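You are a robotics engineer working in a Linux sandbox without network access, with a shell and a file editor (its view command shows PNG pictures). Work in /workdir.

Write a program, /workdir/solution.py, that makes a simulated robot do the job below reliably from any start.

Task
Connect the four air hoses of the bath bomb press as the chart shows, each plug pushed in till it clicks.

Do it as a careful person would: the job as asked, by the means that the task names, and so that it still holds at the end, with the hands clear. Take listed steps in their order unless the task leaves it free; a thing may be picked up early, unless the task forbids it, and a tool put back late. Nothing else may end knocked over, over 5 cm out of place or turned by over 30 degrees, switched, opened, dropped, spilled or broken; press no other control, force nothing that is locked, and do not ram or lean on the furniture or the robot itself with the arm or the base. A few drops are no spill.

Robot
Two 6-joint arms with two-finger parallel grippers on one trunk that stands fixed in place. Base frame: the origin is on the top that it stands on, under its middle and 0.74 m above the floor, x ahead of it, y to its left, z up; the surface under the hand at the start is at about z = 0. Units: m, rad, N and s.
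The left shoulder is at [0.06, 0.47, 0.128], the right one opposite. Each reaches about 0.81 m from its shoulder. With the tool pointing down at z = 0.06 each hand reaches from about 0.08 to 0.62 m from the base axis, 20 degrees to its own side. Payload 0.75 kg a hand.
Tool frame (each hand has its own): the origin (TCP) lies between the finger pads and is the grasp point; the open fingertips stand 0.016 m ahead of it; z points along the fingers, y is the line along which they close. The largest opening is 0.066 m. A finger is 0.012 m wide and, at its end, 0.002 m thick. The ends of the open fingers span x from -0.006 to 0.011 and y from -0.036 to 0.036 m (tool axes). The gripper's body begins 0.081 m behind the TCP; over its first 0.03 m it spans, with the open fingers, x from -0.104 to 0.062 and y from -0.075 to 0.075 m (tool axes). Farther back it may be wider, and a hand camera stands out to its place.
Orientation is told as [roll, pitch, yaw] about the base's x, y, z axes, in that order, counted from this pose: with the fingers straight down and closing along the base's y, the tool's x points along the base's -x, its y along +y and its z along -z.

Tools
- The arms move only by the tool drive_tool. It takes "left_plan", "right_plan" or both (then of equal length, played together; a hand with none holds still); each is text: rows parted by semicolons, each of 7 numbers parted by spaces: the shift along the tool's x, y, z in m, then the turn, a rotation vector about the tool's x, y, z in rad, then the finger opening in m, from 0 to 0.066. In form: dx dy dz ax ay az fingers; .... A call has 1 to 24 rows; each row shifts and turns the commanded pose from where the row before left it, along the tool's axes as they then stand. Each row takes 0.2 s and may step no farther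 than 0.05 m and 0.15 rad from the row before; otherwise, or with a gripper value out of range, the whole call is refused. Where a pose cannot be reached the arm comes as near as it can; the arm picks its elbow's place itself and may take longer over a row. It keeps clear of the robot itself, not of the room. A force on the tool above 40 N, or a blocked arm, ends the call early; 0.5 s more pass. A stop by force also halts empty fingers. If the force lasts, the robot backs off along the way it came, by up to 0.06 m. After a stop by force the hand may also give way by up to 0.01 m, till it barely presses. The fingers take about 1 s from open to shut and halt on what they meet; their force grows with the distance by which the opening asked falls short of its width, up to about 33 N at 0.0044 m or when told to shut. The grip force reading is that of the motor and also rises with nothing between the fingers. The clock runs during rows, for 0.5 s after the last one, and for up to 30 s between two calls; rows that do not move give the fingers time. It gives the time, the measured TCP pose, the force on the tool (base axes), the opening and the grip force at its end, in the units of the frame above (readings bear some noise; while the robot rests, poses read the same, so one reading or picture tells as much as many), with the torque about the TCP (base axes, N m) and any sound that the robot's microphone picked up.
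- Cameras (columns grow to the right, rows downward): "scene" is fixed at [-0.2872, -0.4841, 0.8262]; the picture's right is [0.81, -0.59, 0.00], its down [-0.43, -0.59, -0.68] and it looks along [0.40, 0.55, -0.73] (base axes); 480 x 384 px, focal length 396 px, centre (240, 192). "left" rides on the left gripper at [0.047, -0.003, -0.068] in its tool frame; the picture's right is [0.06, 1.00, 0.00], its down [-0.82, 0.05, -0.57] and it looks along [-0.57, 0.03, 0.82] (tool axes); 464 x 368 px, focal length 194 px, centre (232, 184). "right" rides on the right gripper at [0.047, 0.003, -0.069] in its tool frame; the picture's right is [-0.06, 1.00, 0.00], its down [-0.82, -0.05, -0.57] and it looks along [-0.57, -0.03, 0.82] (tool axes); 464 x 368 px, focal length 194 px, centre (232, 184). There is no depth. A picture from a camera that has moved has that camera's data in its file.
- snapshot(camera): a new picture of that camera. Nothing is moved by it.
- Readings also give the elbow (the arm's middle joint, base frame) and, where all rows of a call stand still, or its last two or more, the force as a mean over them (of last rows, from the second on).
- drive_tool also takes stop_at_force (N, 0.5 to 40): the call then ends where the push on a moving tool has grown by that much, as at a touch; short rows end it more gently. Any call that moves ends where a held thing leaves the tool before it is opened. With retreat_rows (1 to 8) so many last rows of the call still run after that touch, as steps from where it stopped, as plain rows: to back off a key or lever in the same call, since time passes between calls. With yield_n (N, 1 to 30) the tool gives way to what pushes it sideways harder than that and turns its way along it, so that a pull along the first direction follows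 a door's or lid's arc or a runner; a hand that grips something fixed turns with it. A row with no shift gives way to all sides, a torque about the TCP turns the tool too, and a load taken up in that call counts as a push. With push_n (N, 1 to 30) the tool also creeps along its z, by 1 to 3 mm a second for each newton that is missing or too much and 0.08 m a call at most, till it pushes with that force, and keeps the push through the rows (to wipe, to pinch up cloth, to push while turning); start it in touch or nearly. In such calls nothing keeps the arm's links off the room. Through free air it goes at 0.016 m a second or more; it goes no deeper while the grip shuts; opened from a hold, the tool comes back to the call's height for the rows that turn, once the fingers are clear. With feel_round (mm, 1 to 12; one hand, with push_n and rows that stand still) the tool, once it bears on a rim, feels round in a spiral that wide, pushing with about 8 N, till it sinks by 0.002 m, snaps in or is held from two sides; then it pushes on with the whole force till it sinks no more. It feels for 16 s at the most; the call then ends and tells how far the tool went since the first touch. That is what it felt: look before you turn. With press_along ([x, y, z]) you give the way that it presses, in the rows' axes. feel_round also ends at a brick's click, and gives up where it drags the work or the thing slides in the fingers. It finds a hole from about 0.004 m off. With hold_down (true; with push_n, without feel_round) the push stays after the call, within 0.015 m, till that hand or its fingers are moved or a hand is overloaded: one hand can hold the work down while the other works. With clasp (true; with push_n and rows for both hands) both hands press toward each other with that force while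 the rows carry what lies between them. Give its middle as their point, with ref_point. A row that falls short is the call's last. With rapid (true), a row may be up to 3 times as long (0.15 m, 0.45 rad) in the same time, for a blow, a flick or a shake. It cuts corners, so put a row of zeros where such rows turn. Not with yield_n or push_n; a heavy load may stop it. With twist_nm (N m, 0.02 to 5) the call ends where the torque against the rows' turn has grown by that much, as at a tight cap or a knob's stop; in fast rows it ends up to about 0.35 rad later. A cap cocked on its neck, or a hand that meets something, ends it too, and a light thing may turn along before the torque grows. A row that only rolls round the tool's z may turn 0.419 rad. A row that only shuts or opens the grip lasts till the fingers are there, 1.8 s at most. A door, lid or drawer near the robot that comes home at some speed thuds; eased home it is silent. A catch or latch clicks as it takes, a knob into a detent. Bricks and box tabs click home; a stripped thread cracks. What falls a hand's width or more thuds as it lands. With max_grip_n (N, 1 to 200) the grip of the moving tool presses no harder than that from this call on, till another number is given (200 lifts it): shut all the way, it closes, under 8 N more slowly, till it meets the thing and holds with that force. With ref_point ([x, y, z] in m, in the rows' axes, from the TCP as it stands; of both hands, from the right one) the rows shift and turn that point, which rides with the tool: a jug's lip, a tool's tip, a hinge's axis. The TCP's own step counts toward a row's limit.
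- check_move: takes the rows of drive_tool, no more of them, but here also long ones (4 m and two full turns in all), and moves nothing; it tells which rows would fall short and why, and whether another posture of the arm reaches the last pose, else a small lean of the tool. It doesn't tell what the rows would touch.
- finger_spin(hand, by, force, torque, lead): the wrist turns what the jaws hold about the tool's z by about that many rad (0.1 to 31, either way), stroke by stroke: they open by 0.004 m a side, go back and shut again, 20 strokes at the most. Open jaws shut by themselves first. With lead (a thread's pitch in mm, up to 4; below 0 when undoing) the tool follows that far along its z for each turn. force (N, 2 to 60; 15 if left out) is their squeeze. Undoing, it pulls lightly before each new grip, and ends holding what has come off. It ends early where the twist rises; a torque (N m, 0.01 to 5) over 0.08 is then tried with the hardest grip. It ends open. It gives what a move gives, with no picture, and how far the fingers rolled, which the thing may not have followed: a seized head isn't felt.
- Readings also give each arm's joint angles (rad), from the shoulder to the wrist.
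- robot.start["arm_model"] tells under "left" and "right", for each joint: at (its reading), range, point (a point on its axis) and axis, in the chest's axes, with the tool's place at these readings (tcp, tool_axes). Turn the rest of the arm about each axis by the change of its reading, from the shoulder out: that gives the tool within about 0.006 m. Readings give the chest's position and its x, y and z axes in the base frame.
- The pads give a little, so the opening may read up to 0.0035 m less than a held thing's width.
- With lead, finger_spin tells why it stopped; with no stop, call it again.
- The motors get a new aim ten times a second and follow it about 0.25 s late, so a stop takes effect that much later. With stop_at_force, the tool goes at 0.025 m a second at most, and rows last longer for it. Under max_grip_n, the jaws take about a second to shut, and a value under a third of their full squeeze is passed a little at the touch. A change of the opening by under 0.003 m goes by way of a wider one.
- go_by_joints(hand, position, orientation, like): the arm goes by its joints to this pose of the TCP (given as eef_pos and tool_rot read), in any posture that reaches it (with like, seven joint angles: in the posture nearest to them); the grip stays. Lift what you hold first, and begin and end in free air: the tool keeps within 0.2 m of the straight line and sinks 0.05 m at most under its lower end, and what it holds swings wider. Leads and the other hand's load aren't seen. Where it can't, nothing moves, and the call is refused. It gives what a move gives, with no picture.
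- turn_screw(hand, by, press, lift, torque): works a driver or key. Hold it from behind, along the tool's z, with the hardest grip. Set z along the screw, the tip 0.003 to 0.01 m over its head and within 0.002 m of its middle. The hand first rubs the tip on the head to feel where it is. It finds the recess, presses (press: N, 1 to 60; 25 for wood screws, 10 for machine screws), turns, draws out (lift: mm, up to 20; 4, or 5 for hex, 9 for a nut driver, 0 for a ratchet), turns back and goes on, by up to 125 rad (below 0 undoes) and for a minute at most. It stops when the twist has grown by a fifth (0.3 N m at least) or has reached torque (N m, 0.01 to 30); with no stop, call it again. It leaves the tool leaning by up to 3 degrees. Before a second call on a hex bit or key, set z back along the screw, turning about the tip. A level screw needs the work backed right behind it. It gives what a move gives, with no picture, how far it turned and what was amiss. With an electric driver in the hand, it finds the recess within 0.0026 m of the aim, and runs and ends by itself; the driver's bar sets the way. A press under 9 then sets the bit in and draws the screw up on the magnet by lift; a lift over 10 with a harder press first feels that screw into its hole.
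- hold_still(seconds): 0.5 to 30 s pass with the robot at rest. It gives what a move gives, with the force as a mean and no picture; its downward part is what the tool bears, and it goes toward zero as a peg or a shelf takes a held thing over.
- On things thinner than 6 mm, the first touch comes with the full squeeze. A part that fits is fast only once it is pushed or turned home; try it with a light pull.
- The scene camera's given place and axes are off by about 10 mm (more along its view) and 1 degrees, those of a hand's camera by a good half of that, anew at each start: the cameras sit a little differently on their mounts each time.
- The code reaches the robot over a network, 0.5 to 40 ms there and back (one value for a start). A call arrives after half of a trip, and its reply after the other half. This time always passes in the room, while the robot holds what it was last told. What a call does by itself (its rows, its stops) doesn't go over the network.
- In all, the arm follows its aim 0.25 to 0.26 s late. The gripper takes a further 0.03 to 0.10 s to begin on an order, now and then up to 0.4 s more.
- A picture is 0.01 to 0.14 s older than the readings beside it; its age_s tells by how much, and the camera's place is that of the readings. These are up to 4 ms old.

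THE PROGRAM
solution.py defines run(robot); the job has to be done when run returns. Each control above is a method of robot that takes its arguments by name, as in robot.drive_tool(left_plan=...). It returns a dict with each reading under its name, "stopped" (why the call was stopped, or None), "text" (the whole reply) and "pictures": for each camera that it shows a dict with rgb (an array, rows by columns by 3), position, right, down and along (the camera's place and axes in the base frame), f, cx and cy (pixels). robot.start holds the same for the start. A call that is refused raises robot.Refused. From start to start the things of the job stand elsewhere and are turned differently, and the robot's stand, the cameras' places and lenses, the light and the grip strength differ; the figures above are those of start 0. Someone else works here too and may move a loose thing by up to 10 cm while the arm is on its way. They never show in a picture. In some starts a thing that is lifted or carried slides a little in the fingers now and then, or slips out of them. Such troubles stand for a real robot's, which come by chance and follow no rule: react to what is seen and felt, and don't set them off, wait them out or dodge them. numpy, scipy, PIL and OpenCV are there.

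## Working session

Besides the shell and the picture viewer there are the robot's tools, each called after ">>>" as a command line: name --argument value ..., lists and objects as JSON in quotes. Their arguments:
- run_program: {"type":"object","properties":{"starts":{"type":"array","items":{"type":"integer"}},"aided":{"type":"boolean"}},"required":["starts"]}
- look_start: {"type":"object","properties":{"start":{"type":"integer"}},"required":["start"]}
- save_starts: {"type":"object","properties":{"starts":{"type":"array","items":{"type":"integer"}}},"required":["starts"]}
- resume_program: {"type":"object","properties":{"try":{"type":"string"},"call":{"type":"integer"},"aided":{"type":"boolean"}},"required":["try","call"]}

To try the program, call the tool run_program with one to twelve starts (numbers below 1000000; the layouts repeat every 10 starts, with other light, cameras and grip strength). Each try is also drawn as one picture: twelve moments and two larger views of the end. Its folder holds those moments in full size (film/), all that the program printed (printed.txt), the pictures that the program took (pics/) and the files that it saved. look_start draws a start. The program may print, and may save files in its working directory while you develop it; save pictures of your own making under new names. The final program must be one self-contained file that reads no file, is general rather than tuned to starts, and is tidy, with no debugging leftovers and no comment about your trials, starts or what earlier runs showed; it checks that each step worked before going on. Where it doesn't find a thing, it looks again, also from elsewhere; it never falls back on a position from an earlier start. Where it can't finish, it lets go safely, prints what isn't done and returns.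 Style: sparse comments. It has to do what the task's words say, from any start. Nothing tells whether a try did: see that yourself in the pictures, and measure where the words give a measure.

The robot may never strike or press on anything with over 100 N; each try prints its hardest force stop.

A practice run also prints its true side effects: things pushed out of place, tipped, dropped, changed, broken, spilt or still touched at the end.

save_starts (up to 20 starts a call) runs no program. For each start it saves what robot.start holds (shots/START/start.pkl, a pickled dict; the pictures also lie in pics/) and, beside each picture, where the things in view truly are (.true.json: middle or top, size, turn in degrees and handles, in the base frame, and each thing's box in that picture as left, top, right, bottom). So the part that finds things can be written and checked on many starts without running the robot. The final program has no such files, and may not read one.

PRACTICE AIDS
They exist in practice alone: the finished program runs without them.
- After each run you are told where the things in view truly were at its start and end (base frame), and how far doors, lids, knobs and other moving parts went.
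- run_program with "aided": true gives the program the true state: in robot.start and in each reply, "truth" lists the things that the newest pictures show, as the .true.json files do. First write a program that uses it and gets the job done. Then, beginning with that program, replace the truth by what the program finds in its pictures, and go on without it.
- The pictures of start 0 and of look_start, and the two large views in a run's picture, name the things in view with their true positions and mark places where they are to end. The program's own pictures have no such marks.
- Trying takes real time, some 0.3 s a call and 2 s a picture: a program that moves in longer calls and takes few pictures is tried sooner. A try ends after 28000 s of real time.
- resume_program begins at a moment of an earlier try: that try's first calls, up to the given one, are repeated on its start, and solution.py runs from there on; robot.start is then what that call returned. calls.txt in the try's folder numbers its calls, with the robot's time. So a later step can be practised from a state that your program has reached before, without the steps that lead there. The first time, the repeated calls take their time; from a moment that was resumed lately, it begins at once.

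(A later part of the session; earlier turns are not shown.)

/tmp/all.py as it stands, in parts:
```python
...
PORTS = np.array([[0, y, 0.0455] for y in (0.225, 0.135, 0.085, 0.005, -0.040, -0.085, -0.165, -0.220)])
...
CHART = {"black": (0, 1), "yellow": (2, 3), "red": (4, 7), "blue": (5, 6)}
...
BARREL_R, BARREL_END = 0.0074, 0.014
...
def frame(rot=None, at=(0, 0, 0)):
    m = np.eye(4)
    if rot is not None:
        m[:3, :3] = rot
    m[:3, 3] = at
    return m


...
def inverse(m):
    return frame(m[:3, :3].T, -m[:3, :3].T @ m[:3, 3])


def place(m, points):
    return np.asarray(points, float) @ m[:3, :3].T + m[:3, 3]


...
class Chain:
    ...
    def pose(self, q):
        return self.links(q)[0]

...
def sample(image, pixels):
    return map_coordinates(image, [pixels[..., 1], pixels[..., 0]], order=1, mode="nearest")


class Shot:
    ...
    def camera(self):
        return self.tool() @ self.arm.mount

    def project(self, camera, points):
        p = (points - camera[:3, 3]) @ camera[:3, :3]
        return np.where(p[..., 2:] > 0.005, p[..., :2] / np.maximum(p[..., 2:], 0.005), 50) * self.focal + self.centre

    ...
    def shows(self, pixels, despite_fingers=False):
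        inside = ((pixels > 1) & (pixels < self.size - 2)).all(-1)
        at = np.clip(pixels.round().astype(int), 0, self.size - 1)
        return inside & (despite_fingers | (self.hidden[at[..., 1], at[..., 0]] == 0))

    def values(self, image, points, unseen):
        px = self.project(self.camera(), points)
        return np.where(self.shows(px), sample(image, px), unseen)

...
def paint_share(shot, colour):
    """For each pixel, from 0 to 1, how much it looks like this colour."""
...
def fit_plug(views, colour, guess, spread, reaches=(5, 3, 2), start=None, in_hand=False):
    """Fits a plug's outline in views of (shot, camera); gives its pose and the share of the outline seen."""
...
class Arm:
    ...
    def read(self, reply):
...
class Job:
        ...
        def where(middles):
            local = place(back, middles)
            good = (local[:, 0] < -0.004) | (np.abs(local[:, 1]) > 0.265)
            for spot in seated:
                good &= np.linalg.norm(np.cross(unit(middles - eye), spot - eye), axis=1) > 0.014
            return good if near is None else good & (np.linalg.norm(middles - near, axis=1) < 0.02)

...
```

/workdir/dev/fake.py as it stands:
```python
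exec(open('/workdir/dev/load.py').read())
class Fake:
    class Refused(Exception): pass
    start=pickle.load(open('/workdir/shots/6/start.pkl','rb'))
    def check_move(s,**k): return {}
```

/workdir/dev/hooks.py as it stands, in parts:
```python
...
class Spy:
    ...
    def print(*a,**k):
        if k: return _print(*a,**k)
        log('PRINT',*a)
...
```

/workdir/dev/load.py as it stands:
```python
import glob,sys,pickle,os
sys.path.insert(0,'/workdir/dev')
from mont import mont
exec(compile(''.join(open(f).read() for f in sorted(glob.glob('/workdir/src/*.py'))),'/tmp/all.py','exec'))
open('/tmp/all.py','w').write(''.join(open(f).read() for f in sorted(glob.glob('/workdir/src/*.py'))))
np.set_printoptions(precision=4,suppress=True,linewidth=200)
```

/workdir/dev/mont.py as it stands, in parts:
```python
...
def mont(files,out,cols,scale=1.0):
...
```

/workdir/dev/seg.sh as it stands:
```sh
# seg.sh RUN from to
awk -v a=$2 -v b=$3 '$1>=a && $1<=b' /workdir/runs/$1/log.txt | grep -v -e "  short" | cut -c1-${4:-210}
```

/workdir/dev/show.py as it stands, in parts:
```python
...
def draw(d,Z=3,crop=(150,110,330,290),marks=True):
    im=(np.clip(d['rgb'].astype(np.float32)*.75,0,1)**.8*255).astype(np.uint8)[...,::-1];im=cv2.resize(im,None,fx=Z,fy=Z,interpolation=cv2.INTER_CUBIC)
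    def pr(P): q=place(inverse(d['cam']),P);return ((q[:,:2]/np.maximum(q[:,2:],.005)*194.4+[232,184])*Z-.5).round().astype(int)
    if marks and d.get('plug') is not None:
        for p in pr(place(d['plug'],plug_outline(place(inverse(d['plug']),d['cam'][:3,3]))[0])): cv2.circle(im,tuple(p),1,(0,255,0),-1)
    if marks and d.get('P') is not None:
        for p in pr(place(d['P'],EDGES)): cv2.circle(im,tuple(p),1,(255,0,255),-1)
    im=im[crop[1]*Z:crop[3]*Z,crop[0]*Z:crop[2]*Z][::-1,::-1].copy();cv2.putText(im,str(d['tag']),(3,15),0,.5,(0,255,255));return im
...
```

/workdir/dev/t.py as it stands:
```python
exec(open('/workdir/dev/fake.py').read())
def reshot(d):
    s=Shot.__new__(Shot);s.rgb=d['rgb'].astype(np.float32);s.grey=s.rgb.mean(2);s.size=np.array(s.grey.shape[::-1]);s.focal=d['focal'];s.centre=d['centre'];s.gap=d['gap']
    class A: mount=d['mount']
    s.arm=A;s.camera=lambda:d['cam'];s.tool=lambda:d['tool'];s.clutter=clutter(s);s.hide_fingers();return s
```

```bash
cd /workdir && bash dev/seg.sh 018_start4 330 342 | grep bear; bash dev/seg.sh 018_start8 125 212 200| grep -v -e bear -e creep; python3 - <<'EOF'
exec(open('/workdir/dev/show.py').read().split("if __name__")[0])
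A=pickle.load(open('/workdir/runs/018_start4/shots.pkl','rb'));B=pickle.load(open('/workdir/runs/018_start8/shots.pkl','rb'))
mont([draw(dict(D[i],tag=f"{i} {D[i]['tag']}"),1,(0,0,464,368),False) for D,I in ((A,[57,60,61,63]),(B,[24,29,32,33,35,36,37,39])) for i in I],'/workdir/dev/a.png',4)
EOF
```

```text
331     bear [-0.5  1.8 -0.8 -0.1  0.2  0.5] [-6.  -0.3 -1.1]
332     bear [-0.5  1.9 -1.   0.1  0.2  0.2] [-4.8  7.4  1. ]
333     bear [-0.   1.6 -0.8  0.1 -0.1  0.2] [-6.3  7.  -1.4]
334     bear [ 3.   0.8  0.5  0.2 -0.4  0.2] [-6.3  9.9 -0.7]
335     bear [ 4.4 -0.2  0.9 -0.1 -0.3  0.4] [-10.5   6.7  -2.2]
336     bear [ 4.9 -0.1  0.8  0.3 -0.1  0.1] [-14.8   2.3  -0.8]
337     bear [ 5.2 -0.1  1.   0.3 -0.1  0.1] [-18.2   3.2  -0.5]
338     bear [ 5.9 -0.   2.5  0.2 -0.1 -0.1] [-21.1  -0.6   2.8]
339     bear [10.8 -1.5  3.   0.5 -0.1 -0.8] [-21.8   0.2   4. ]
340     bear [16.4 -0.4  5.2  0.6 -0.4 -0.2] [-28.5  -4.    9. ]
126   pushed True
126 insert True
126 PRINT yellow plug clicked into regulator OUT
131 find #29 yellow ['1.00(234.0 189.0 7.4 y75 p0.0)'] [(281, 134, 45, -3, 90), (232, 190, 8, 73, 90)]
132 choose ('left', '(234.0 189.0 7.4 y75 p0.0)', -30, 3)
132 take left (234.0 189.0 7.4 y75 p0.0) -30 25 plug 4.8
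134   fit #30 (234.9 191.0 5.8 y73 p0.9) 1.00 [(281, 134, 45, -3, 90), (232, 190, 8, 73, 90)]
134   room 0.04 [0.6 1.1] 36.7
137   fit #31 (234.6 190.4 7.0 y72 p-1.0) 0.98 [(281, 134, 45, -3, 90), (232, 190, 8, 73, 90)]
140   fit #32 (234.3 190.0 7.8 y72 p-1.7) 0.96 [(281, 134, 45, -3, 90), (232, 190, 8, 73, 90)]
142 pick (x5.0 y0.0 z12.8 tilt27.1 yaw0.0) 0.0136 [ 1.2 -0.4  1.7]
143 STOPPED stopped in row 10 (left hand): the force on the tool passed its limit at 40 N (the readings are from after the stop); the commanded pose is now the measured one
143 PRINT yellow hose: stopped in row 10 (left hand): the force on the tool passed its limit at 40 N (the readings are from after the stop); the commanded pose is now the measured one
151 find #34 yellow ['0.80(258.0 130.5 7.4 y180 p0.0)'] [(281, 133, 45, -1, 90), (227, 131, 56, 47, 128)]
151 choose None
151 LAY ASIDE
156 take left (258.0 130.5 7.4 y180 p0.0) 210 25 plug 8.0
158 pick None 0.0296 [-0.2 -2.   3.4]
162 find #37 yellow ['0.80(247.5 139.5 7.4 y15 p0.0)'] [(281, 133, 45, -1, 90), (229, 133, 52, 34, 123)]
162 choose None
162 LAY ASIDE
167 take left (181.0 141.0 3.0 y-33 p-0.0) 0 0 hose 2.8
169   room 0.00 [0. 0.] 20.0
177 pick None 0.0008 [ 1.9 -5.1 10.3]
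185 find #41 yellow ['0.80(258.0 132.0 7.4 y-165 p0.0)'] [(281, 133, 45, -1, 90), (249, 130, 8, 8, 90)]
185 choose None
185 LAY ASIDE
191 take right (258.0 132.0 7.4 y-165 p0.0) 195 25 plug 3.9
193 pick None 0.03 [0.4 1.5 2.9]
201 find #45 yellow ['0.80(255.0 133.5 7.4 y180 p0.0)'] [(281, 133, 45, -1, 90), (249, 130, 8, 8, 90)]
201 choose None
201 LAY ASIDE
206 take left (255.0 133.5 7.4 y180 p0.0) 195 25 plug 6.6
208 pick None 0.0298 [ 0.2 -1.   3.5]
212 find #48 red ['1.00(61.5 55.5 7.4 y90 p0.0)', '1.00(100.5 57.0 7.4 y90 p0.0)'] [(59, 56, 7, 91, 90), (98, 57, 8, 94, 90)]
```

View /workdir/dev/a.png

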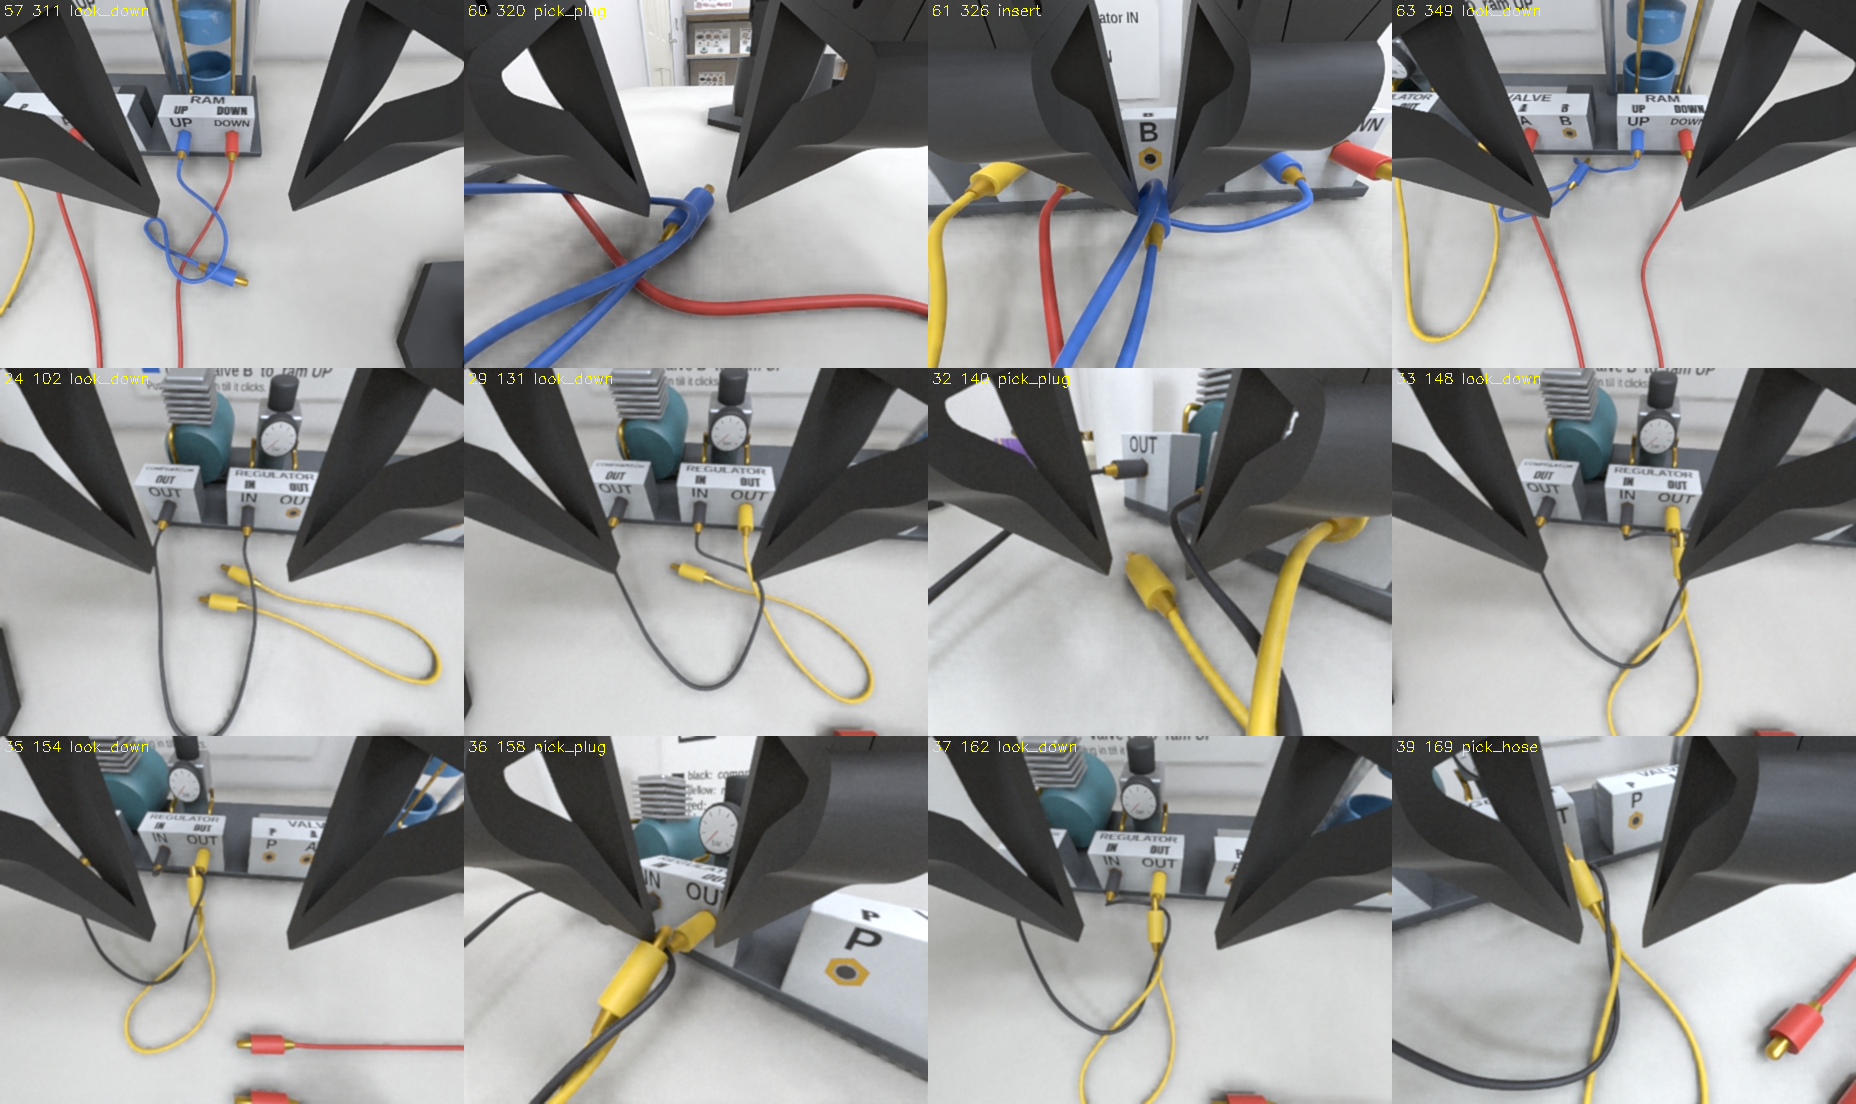

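```bash
cd /workdir && bash dev/seg.sh 018_start8 212 300 170| grep -v -e creep | sed 's/\[(/\n      [(/' | grep -v '^      \[(' | head -70; bash dev/seg.sh 018_start9 252 295 200| grep -v -e creep -e bear
```

```text
212 find #48 red ['1.00(61.5 55.5 7.4 y90 p0.0)', '1.00(100.5 57.0 7.4 y90 p0.0)'] 
214 choose ('right', '(100.5 57.0 7.4 y90 p0.0)', -10, 7)
214 take right (100.5 57.0 7.4 y90 p0.0) -10 25 plug 2.8
216   fit #49 (100.0 57.2 6.0 y94 p-0.5) 0.95 
216   room 0.03 [0. 0.] 31.5
219   fit #50 (99.9 57.0 6.6 y94 p0.3) 0.95 
222   fit #51 (100.0 57.0 6.6 y94 p0.8) 0.96 
224 pick (x12.5 y0.0 z19.3 tilt25.0 yaw0.0) 0.0126 [-0.4 -6.   4.1]
225 STOPPED stopped in row 3 (right hand): the held thing left the tool; the commanded pose is now the measured one
225 PRINT red hose: stopped in row 3 (right hand): the held thing left the tool; the commanded pose is now the measured one
230 find #52 red ['1.00(60.0 54.0 7.4 y90 p0.0)', '0.98(100.5 55.5 7.4 y82 p0.0)'] 
237 choose ('right', '(100.5 55.5 7.4 y82 p0.0)', 0, 7)
237 take right (100.5 55.5 7.4 y82 p0.0) 0 25 plug 2.6
239   fit #53 (100.9 58.1 6.0 y86 p-0.1) 0.98 
239   room 0.04 [0. 0.] 28.8
242   fit #54 (100.6 57.7 6.6 y86 p0.1) 0.94 
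245   fit #55 (100.7 58.0 6.3 y87 p1.0) 0.94 
247 pick None 0.0 [-0.2 -6.2  5.4]
252 find #56 red ['1.00(60.0 54.0 7.4 y90 p0.0)', '0.96(102.0 55.5 7.4 y82 p0.0)'] 
270 choose ('right', '(102.0 55.5 7.4 y82 p0.0)', 10, 7)
270 take right (102.0 55.5 7.4 y82 p0.0) 10 25 plug 3.1
272   fit #57 (100.5 57.1 6.5 y87 p-0.3) 1.00 
272   room 0.34 [3. 0.] 31.5
275   fit #58 (100.4 57.1 6.8 y87 p-0.1) 0.98 
277   fit #59 (100.4 56.9 7.2 y87 p-0.3) 0.94 
279 pick (x9.5 y0.0 z18.4 tilt25.5 yaw-0.0) 0.0134 [ 1.1 -1.6  3.9]
283   fit #60 (x8.4 y0.0 z20.1 tilt23.4 yaw-2.1) from (x9.5 y0.0 z18.4 tilt25.5 yaw-0.0) (243.6 -169.5 43.6 y-4 p2.0) 0.91 
283   port [ 1.   0.3 -0.3]
286   at mouth [-2.   0.2  0.5 -0.1  0.1 -0.2]
288     bear [ 1.3  1.8  0.8  0.1 -0.2  0.4] [-5.7 -2.   2.1]
289     bear [1.4 1.8 0.4 0.3 0.  0.1] [-5.5  3.7  2.9]
290     bear [1.4 1.6 0.3 0.3 0.1 0.1] [-7.7  4.   0.4]
291     bear [ 2.   1.2 -0.5  0.3  0.2  0.1] [-10.    6.4   1.2]
292   pushed False
295   fit #61 (x8.3 y-0.0 z21.1 tilt19.7 yaw-1.0) from (x8.4 y0.0 z20.1 tilt23.4 yaw-2.1) (240.9 -170.2 42.1 y-1 p3.6) 0.96 
295   port [ 1.2 -0.1 -0.6]
295 insert False
297 set down (102.1 53.1 20.8 y92 p25.0) 0.0135
252 find #49 red ['1.00(64.5 70.5 7.4 y82 p0.0)'] [(63, 74, 8, 84, 90), (263, -148, 46, -6, 88)]
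255 choose ('right', '(64.5 70.5 7.4 y82 p0.0)', -10, 4)
255 take right (64.5 70.5 7.4 y82 p0.0) -10 25 plug 3.2
258   fit #50 (66.2 72.3 5.6 y85 p2.7) 0.96 [(63, 74, 8, 84, 90), (263, -148, 46, -6, 88)]
258   room 0.00 [0. 0.] 31.5
261   fit #51 (66.0 72.0 6.6 y85 p1.3) 0.97 [(63, 74, 8, 84, 90), (263, -148, 46, -6, 88)]
264   fit #52 (66.1 72.1 6.6 y85 p1.1) 0.96 [(63, 74, 8, 84, 90), (263, -148, 46, -6, 88)]
266 pick (x11.1 y0.0 z19.8 tilt24.6 yaw0.0) 0.0118 [ 2.1 -2.3  5.1]
267 STOPPED stopped in row 3 (right hand): the held thing left the tool; the commanded pose is now the measured one
267 PRINT red hose: stopped in row 3 (right hand): the held thing left the tool; the commanded pose is now the measured one
272 find #53 red ['1.00(66.0 72.0 7.4 y75 p0.0)'] [(64, 75, 7, 82, 90), (263, -148, 46, -6, 88)]
276 choose ('right', '(66.0 72.0 7.4 y75 p0.0)', 0, 4)
276 take right (66.0 72.0 7.4 y75 p0.0) 0 25 plug 3.0
279   fit #54 (67.7 72.6 5.7 y82 p2.3) 0.98 [(64, 75, 7, 82, 90), (263, -148, 46, -6, 88)]
279   room 0.00 [0. 0.] 28.8
282   fit #55 (67.4 72.3 6.5 y82 p1.6) 0.99 [(64, 75, 7, 82, 90), (263, -148, 46, -6, 88)]
285   fit #56 (67.4 72.6 6.4 y82 p1.6) 0.98 [(64, 75, 7, 82, 90), (263, -148, 46, -6, 88)]
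287 pick (x7.8 y-0.0 z22.8 tilt23.3 yaw-0.0) 0.012 [-1.4  4.1  3. ]
288 STOPPED stopped in row 10 (right hand): the held thing left the tool; the commanded pose is now the measured one
288 PRINT red hose: stopped in row 10 (right hand): the held thing left the tool; the commanded pose is now the measured one
293 find #57 red ['1.00(111.0 60.0 7.4 y60 p0.0)'] [(110, 61, 8, 65, 90), (263, -148, 46, -5, 89)]
295 choose ('left', '(111.0 60.0 7.4 y60 p0.0)', -10, 4)
295 take left (111.0 60.0 7.4 y60 p0.0) -10 25 plug 3.0
```

```bash
cd /workdir && bash dev/seg.sh 018_start8 214 280 120| grep -e creep -e pick -e take; bash dev/seg.sh 018_start9 255 288 120| grep -e creep -e pick -e take; sed -n '217,225p' runs/018_start8/calls.txt | cut -c1-400
```

```text
214 take right (100.5 57.0 7.4 y90 p0.0) -10 25 plug 2.8
218     creep [ 1.5 -1.9 -3.2 -0.5 -0.1  0. ] [-0.3 -9.2  0.4]
221     creep [ 1.5  3.6  3.9  0.5 -0.1  0. ] [ 0.3 -7.   2.2]
223     creep [ 1.3  5.1  9.4  0.8 -0.   0.1] [-0.3 -4.3  2.3]
224 pick (x12.5 y0.0 z19.3 tilt25.0 yaw0.0) 0.0126 [-0.4 -6.   4.1]
237 take right (100.5 55.5 7.4 y82 p0.0) 0 25 plug 2.6
241     creep [-1.1 -2.6 -6.  -0.7  0.4  0.1] [-0.5  4.9 -2.3]
244     creep [ 1.   1.2  3.7  0.1  0.  -0.2] [-0.8 -9.1  4.9]
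246     creep [ 0.9  1.  12.   0.2  0.  -0.4] [ 0.3 -9.9  4.6]
247 pick None 0.0 [-0.2 -6.2  5.4]
270 take right (102.0 55.5 7.4 y82 p0.0) 10 25 plug 3.1
274     creep [ 0.2 -1.7 -3.3 -0.6  0.1  0.1] [-0.1 -2.6 -2.6]
276     creep [ 1.4  0.5 -0.1  0.2 -0.3  0.1] [ 0.8 -0.6  3.5]
278     creep [ 1.4  0.4  7.3  0.2 -0.3  0.3] [-0.4  0.1  2.4]
279 pick (x9.5 y0.0 z18.4 tilt25.5 yaw-0.0) 0.0134 [ 1.1 -1.6  3.9]
255 take right (64.5 70.5 7.4 y82 p0.0) -10 25 plug 3.2
260     creep [ 0.5 -1.3 -3.1 -0.4  0.4 -0.1] [  0.9 -10.5  -0.5]
263     creep [0.8 2.8 1.5 0.4 0.1 0.2] [ 0.2  7.8 -0.2]
265     creep [ 1.3  3.6  9.2  0.7 -0.2  0. ] [ 1.2 -1.6  3. ]
266 pick (x11.1 y0.0 z19.8 tilt24.6 yaw0.0) 0.0118 [ 2.1 -2.3  5.1]
276 take right (66.0 72.0 7.4 y75 p0.0) 0 25 plug 3.0
281     creep [-1.2  0.6 -4.3 -0.4 -0.3  0.3] [ 0.  10.  -0.7]
284     creep [-1.5  0.4  2.6 -0.  -0.   0.4] [-1.2  3.1  2. ]
286     creep [-1.4  0.1 10.5 -0.1 -0.   0.4] [-0.6  3.5  2.5]
287 pick (x7.8 y-0.0 z22.8 tilt23.3 yaw-0.0) 0.012 [-1.4  4.1  3. ]
217 248.8 s drive_tool
218 250.2 s drive_tool
219 250.2 s snapshot
220 251.1 s drive_tool
221 252.4 s drive_tool
222 252.4 s snapshot
223 253.5 s drive_tool
224 255.1 s drive_tool
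225 256.2 s drive_tool
```

```bash
cd /workdir && cat > /tmp/t2.py <<'EOF'
exec(open('/workdir/dev/fake.py').read())
np.set_printoptions(precision=1,suppress=True,linewidth=200)
D=pickle.load(open('/workdir/runs/018_start8/data.pkl','rb'))
J=Job(Fake());A={a.hand:a for a in J.arms}
last={}
for k,(h,c,aim,q,f) in enumerate(D):
    p=A[h].chain.pose(q)[:3,3]
    if h=='right' and abs(p[0]-.1)<.03 and abs(p[1]-.05)<.04 and p[2]<.08:
        print(k,c,p*1e3,'lag',(aim-q)*1e3,'dq',(q-last[h])*1e3,f)
    last[h]=q
EOF
python3 /tmp/t2.py; grep short runs/018_start8/log.txt | awk '$1>=252 && $1<=270' | cut -c1-150 | head -20
```

```text
135 follow [109.1  48.8  72.2] lag [  9.1  14.   -6.6  22.1  -9.2 -13.9] dq [  917.2  1007.4  -358.   -126.5 -1066.3  -404.4] [0.8 1.4 3.5]
136 creep [102.9  47.6  33. ] lag [-2.3  9.1 -9.9  6.4  1.4 -8.5] dq [  -6.    58.7   46.4   65.1  -98.7 -114.1] [-1.3 -0.3  2.7]
137 creep [102.6  50.5  35.1] lag [  7.6   6.4 -10.6   2.8   1.7  -0. ] dq [  0.2   3.  -12.    3.6   4.9  -8.4] [-0.3 -9.2  0.4]
138 creep [102.8  51.5  34.3] lag [ 10.8  25.3  17.2   4.3 -34.1   5.6] dq [-0.   3.1 -1.2 -1.1 -4.8  1.8] [ 0.5 -3.6  1.9]
139 creep [102.5  55.9  28.7] lag [13.4  9.  19.6  2.3 -6.8 10.2] dq [  0.5  16.2  -2.4   2.  -28.   -2.8] [ 0.3 -7.   2.2]
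140 creep [102.4  57.4  26.2] lag [ 14.3  16.7  26.2  -8.2 -16.   11.9] dq [ -0.1   6.6  -0.1   1.9 -11.6  -0.7] [-0.3 -4.3  2.3]
141 grip [102.5  57.9  26.5] lag [11.9 12.9 17.8 -7.7 -3.1 11.8] dq [-0.3  0.2 -0.8  0.7 -1.4 -1.8] [-0.4 -6.   4.1]
142 grip [105.4  61.3  50.2] lag [-0.1 -1.2  0.7 -0.3 -3.5  0.2] dq [ -5.9 -28.4 -42.    6.6  70.3 -16.2] [ 1.1 -1.5  2.5]
146 follow [102.1  47.9  65.4] lag [ -2.6   0.2  -5.9  16.2  -5.7 -24.3] dq [  916.1  1003.9  -363.1   -93.8 -1060.3  -470.7] [0.7 0.7 3.5]
147 creep [101.2  48.5  29.1] lag [ -6.8   1.6 -10.8   5.4   5.6  -0.5] dq [ -15.2   60.6   34.6   67.9  -91.9 -144.8] [-1.5 -0.5  2.1]
148 creep [100.7  50.8  32.3] lag [ -4.9 -14.2 -13.4  -6.4   3.9  10.7] dq [ -1.4  -0.8 -10.1  11.8   6.9  -2.4] [-0.5  4.9 -2.3]
149 creep [102.7  52.9  28.9] lag [-3.9 19.   3.4 -1.2 -2.2 10.9] dq [ -1.    5.1  10.6 -10.6 -34.7   4.6] [ 0.1 -0.6  5.1]
150 creep [102.7  54.2  28.5] lag [  5.8  13.    1.5   4.3 -12.4   2.4] dq [  0.2   6.  -10.8  -0.2   9.8   5.1] [-0.8 -9.1  4.9]
151 creep [102.7  54.3  28.5] lag [  5.8  29.   18.3   6.9 -30.1 -13. ] dq [ 0.  -0.5  1.5 -0.  -3.   0. ] [ 0.3 -9.9  4.6]
152 grip [102.3  57.6  32.1] lag [ 5.2 21.6 21.7  3.7  1.7 -9.6] dq [ 0.6 -2.6 -4.7  3.3 -7.7 -0.4] [-0.2 -6.2  5.4]
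153 grip [102.4  59.3  32.9] lag [ 5.2 21.5 22.1  2.9 10.4 -7.9] dq [-0.1  0.1 -0.4  0.8 -8.7 -1.7] [0.3 3.3 1.3]
157 follow [108.4  51.1  68.6] lag [ 7.7 -1.9  7.1 11.5 -7.5 -6.5] dq [  860.3  1008.   -363.8    52.  -1071.9  -796.3] [-0.7  0.1  3.1]
158 creep [103.1  52.   32.8] lag [ -4.    4.9  -5.4  11.1   1.9 -13.9] dq [  -3.9   63.3   26.    68.2  -71.1 -128.8] [-1.2  1.   1.6]
159 creep [101.7  53.9  35.7] lag [  6.1 -12.1  -7.    0.4  -4.   -0. ] dq [  0.1   0.4 -11.1  10.7  11.2 -13.8] [-0.1 -2.6 -2.6]
160 creep [102.9  56.1  25.1] lag [ 5.8  8.9  6.5  7.9  1.4 -2.7] dq [  0.6  18.5  12.8  -0.9 -46.   -4.6] [ 0.8 -0.6  3.5]
161 creep [102.9  55.9  24.9] lag [  6.2  21.8  15.   10.9 -18.7  -3.5] dq [-0.1 -0.2  1.2  0.2 -0.9 -0.3] [-0.4  0.1  2.4]
162 grip [102.9  56.   24.6] lag [ 6.2 18.2 15.2  6.9 -5.4 -3.4] dq [ 0.   0.8 -0.2  0.1 -0.6 -0.1] [ 1.1 -1.6  3.9]
177 follow [109.1  55.2  38.2] lag [  7.3  -3.9  27.5  18.2 -21.5 -17.2] dq [  219.9   409.1  -521.7   583.2  -246.3 -1753.2] [-0.4  0.4  2.7]
178 creep [105.7  52.4  26.7] lag [  7.8  15.6  21.1  13.  -20.5 -16.7] dq [  3.9  10.9  25.7  13.5 -35.5 -11.2] [-0.7  0.3  2.6]
179 grip [105.2  51.9  25.4] lag [ 6.7 12.5  7.2  0.7  2.7 -1.7] dq [ 0.1  0.1  5.5  4.5 -7.2 -5.8] [-0.2  2.5  2.3]
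180 follow [107.2  35.4  77.7] lag [ 3.2 -0.4  4.1 -0.9 -4.   7.5] dq [  -8.8 -129.5   16.2   -8.9  113.5    1.3] [-0.2 10.4 -2.4]
253   short right 14 (row 11: the arm would meet the robot's body; short by 0.026 m and 0.035 rad; another posture of the arm reaches the last pose)
254   short right  14 (row 10: the arm would meet the robot's body; short by 0.004 m and 0.07 rad; another posture of the arm reaches the last pose)
255   short right , 13 (row 11: the arm would meet the robot's body; short by 0.021 m and 0.0 rad; another posture of the arm reaches the last pose)
256   short right 13 (row 10: the arm would meet the robot's body; short by 0.002 m and 0.052 rad; another posture of the arm reaches the last pose)
258   short left , 14 (row 11: the arm would meet the robot's body; short by 0.019 m and 0.0 rad; another posture of the arm reaches the last pose)
259   short right  16 (row 10: the arm would meet the robot's body; short by 0.01 m and 0.035 rad; another posture of the arm reaches the last pose)
260   short right 15 (row 11: the arm would meet the robot's body; short by 0.042 m and 0.087 rad; another posture of the arm reaches the last pose)
261   short right , 13 (row 11: the arm would meet the robot's body; short by 0.042 m and 0.0 rad; another posture of the arm reaches the last pose)
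262   short right , 15 (row 13: the arm would meet the robot's body; short by 0.024 m and 0.0 rad; another posture of the arm reaches the last pose)
263   short right 4, 15 (row 13: the arm would meet the robot's body; short by 0.05 m and 0.0 rad; another posture of the arm reaches the last pose)
264   short right 13 (row 11: the arm would meet the robot's body; short by 0.054 m and 0.017 rad; another posture of the arm reaches the last pose)
265   short left , 14 (row 12: the arm would meet the robot's body; short by 0.013 m and 0.0 rad; another posture of the arm reaches the last pose)
266   short right , 13 (row 11: the arm would meet the robot's body; short by 0.042 m and 0.0 rad; another posture of the arm reaches the last pose)
267   short right , 14 (row 13: the arm would meet the robot's body; short by 0.022 m and 0.0 rad; another posture of the arm reaches the last pose)
268   short left  13 (row 12: the arm would meet the robot's body; short by 0.057 m and 0.07 rad; another posture of the arm reaches the last pose)
269   short right , 13 (row 11: the arm would meet the robot's body; short by 0.034 m and 0.0 rad; another posture of the arm reaches the last pose)
```

```bash
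cd /workdir && cat > /tmp/t3.py <<'EOF'
exec(open('/workdir/dev/t.py').read())
ims=[]
for run in ['015_start0','018_start1','018_start2','015_start3','018_start4','015_start5','018_start6','018_start7','018_start8','018_start9']:
    D=pickle.load(open(f'/workdir/runs/{run}/shots.pkl','rb'))
    X,Y=np.meshgrid(np.arange(.34,0,-.0012),np.arange(.33,-.42,-.0012),indexing='ij');P=np.dstack([X,Y,X*0+.004])
    best=np.full(X.shape,9.);im=np.zeros(X.shape+(3,))
    for i in (5,6,12,13):
        s=reshot(D[i]);px=s.project(s.camera(),P);d=np.where(s.shows(px),np.linalg.norm(P-s.camera()[:3,3],axis=2)+.03*(i in(6,13)),9)
        m=d<best;best=np.minimum(d,best)
        for c in range(3): im[...,c][m]=sample(s.rgb[...,c],px)[m]
    im=(np.clip(im*.8,0,1)*255).astype(np.uint8)[...,::-1].copy();cv2.putText(im,run[-1],(3,20),0,.7,(0,160,0),2);ims.append(im)
mont(ims,'/workdir/dev/a.png',3)
EOF
python3 /tmp/t3.py
```

```text
(no output)
```

View /workdir/dev/a.png

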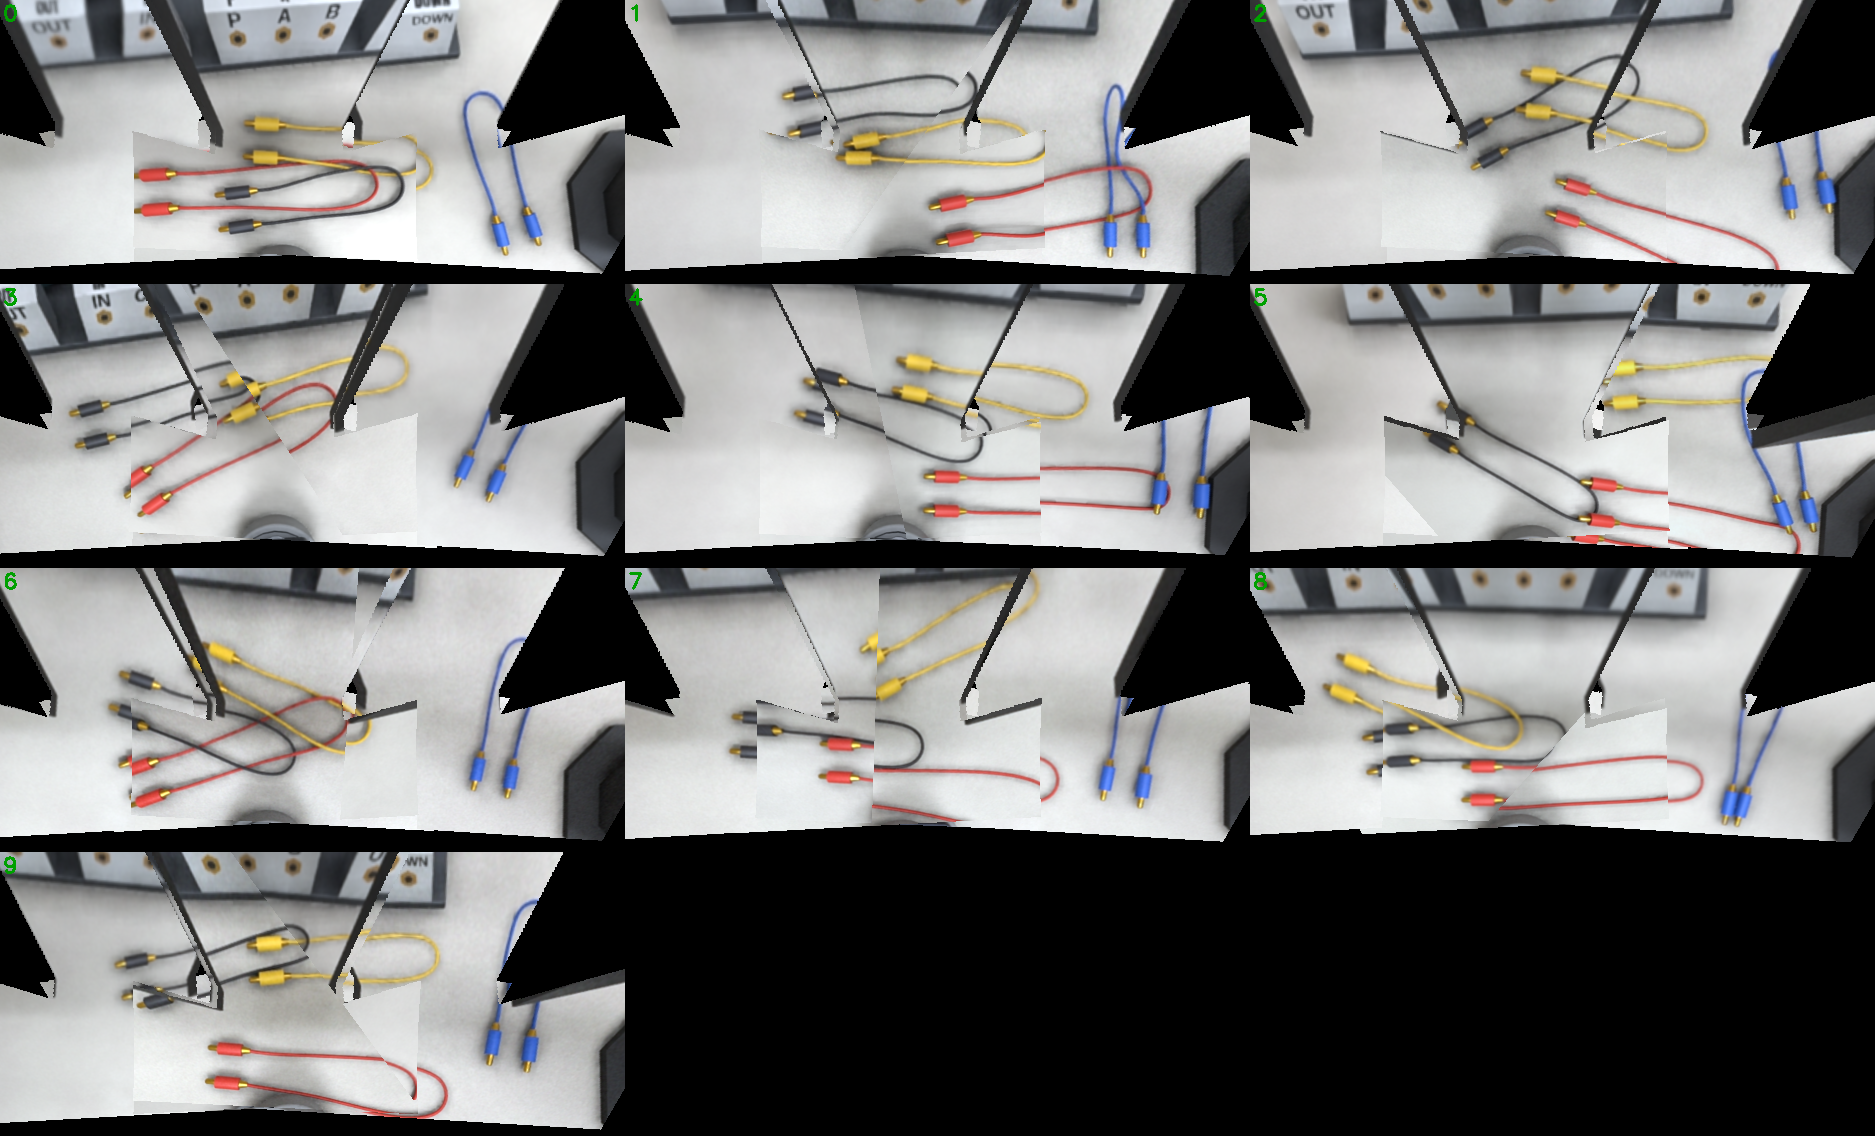

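```bash
cd /workdir && cat > /tmp/t4.py <<'EOF'
exec(open('/workdir/dev/t.py').read())
R={}
for f in sorted(glob.glob('/workdir/runs/018*/shots.pkl')):
    for i,d in enumerate(pickle.load(open(f,'rb'))):
        if 'look_down' not in d['tag']: continue
        s=reshot(d)
        for c,ports in CHART.items():
            for k in ports:
                seat=d['P']@frame(at=PORTS[k]-[BARREL_END,0,0])
                pts=place(seat,[[x,y,.003] for x in (-.002,.003,.008,.011) for y in (-.004,0,.004)])
                box=place(seat,[[x,y,0] for x in (-.02,.02) for y in (-.012,.012)])
                if not s.shows(s.project(s.camera(),box)).all() or np.linalg.norm(s.camera()[:3,3]-seat[:3,3])>.29: continue
                v=s.values(paint_share(s,c),pts,0).mean()
                p,sh=fit_plug([(s,s.camera())],c,seat,[.005,.0015,.001,.03,.03])
                R.setdefault((c,k in d['seated']),[]).append((v,sh,(inverse(seat)@p)[0,3]*1e3))
np.set_printoptions(precision=2)
for k,v in sorted(R.items()): v=np.array(v);print(k,len(v),np.percentile(v,[0,10,50,90,100],axis=0).T.tolist().__repr__()[:0],*np.percentile(v,[0,10,50,90,100],axis=0).T)
EOF
python3 /tmp/t4.py
```

```text
('black', False) 6  [0.13 0.21 0.3  0.35 0.36] [0.15 0.18 0.22 0.3  0.31] [-6.53 -5.9  -3.79 -3.23 -2.9 ]
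('black', True) 23  [1. 1. 1. 1. 1.] [0.51 0.63 0.7  0.76 0.8 ] [-0.41  0.2   1.13  1.9   2.57]
('blue', False) 38  [0. 0. 0. 0. 0.] [0.11 0.11 0.15 0.17 0.19] [-5.28 -5.1  -4.08 -3.36 -2.94]
('blue', True) 8  [1. 1. 1. 1. 1.] [0.62 0.64 0.66 0.69 0.72] [-1.55 -1.53 -1.15 -0.33 -0.11]
('red', False) 32  [0. 0. 0. 0. 0.] [0.18 0.2  0.26 0.29 0.35] [0.37 0.84 1.36 1.8  2.3 ]
('red', True) 21  [1. 1. 1. 1. 1.] [0.8  0.83 0.83 0.87 0.87] [-1.06 -0.67 -0.06  0.68  1.31]
('yellow', False) 42  [0.08 0.14 0.21 0.28 0.35] [0.2  0.22 0.29 0.34 0.47] [0.36 0.64 1.13 1.66 1.97]
('yellow', True) 45  [1. 1. 1. 1. 1.] [0.61 0.83 0.88 0.94 1.  ] [-1.36 -0.24  0.45  1.29  1.63]
```

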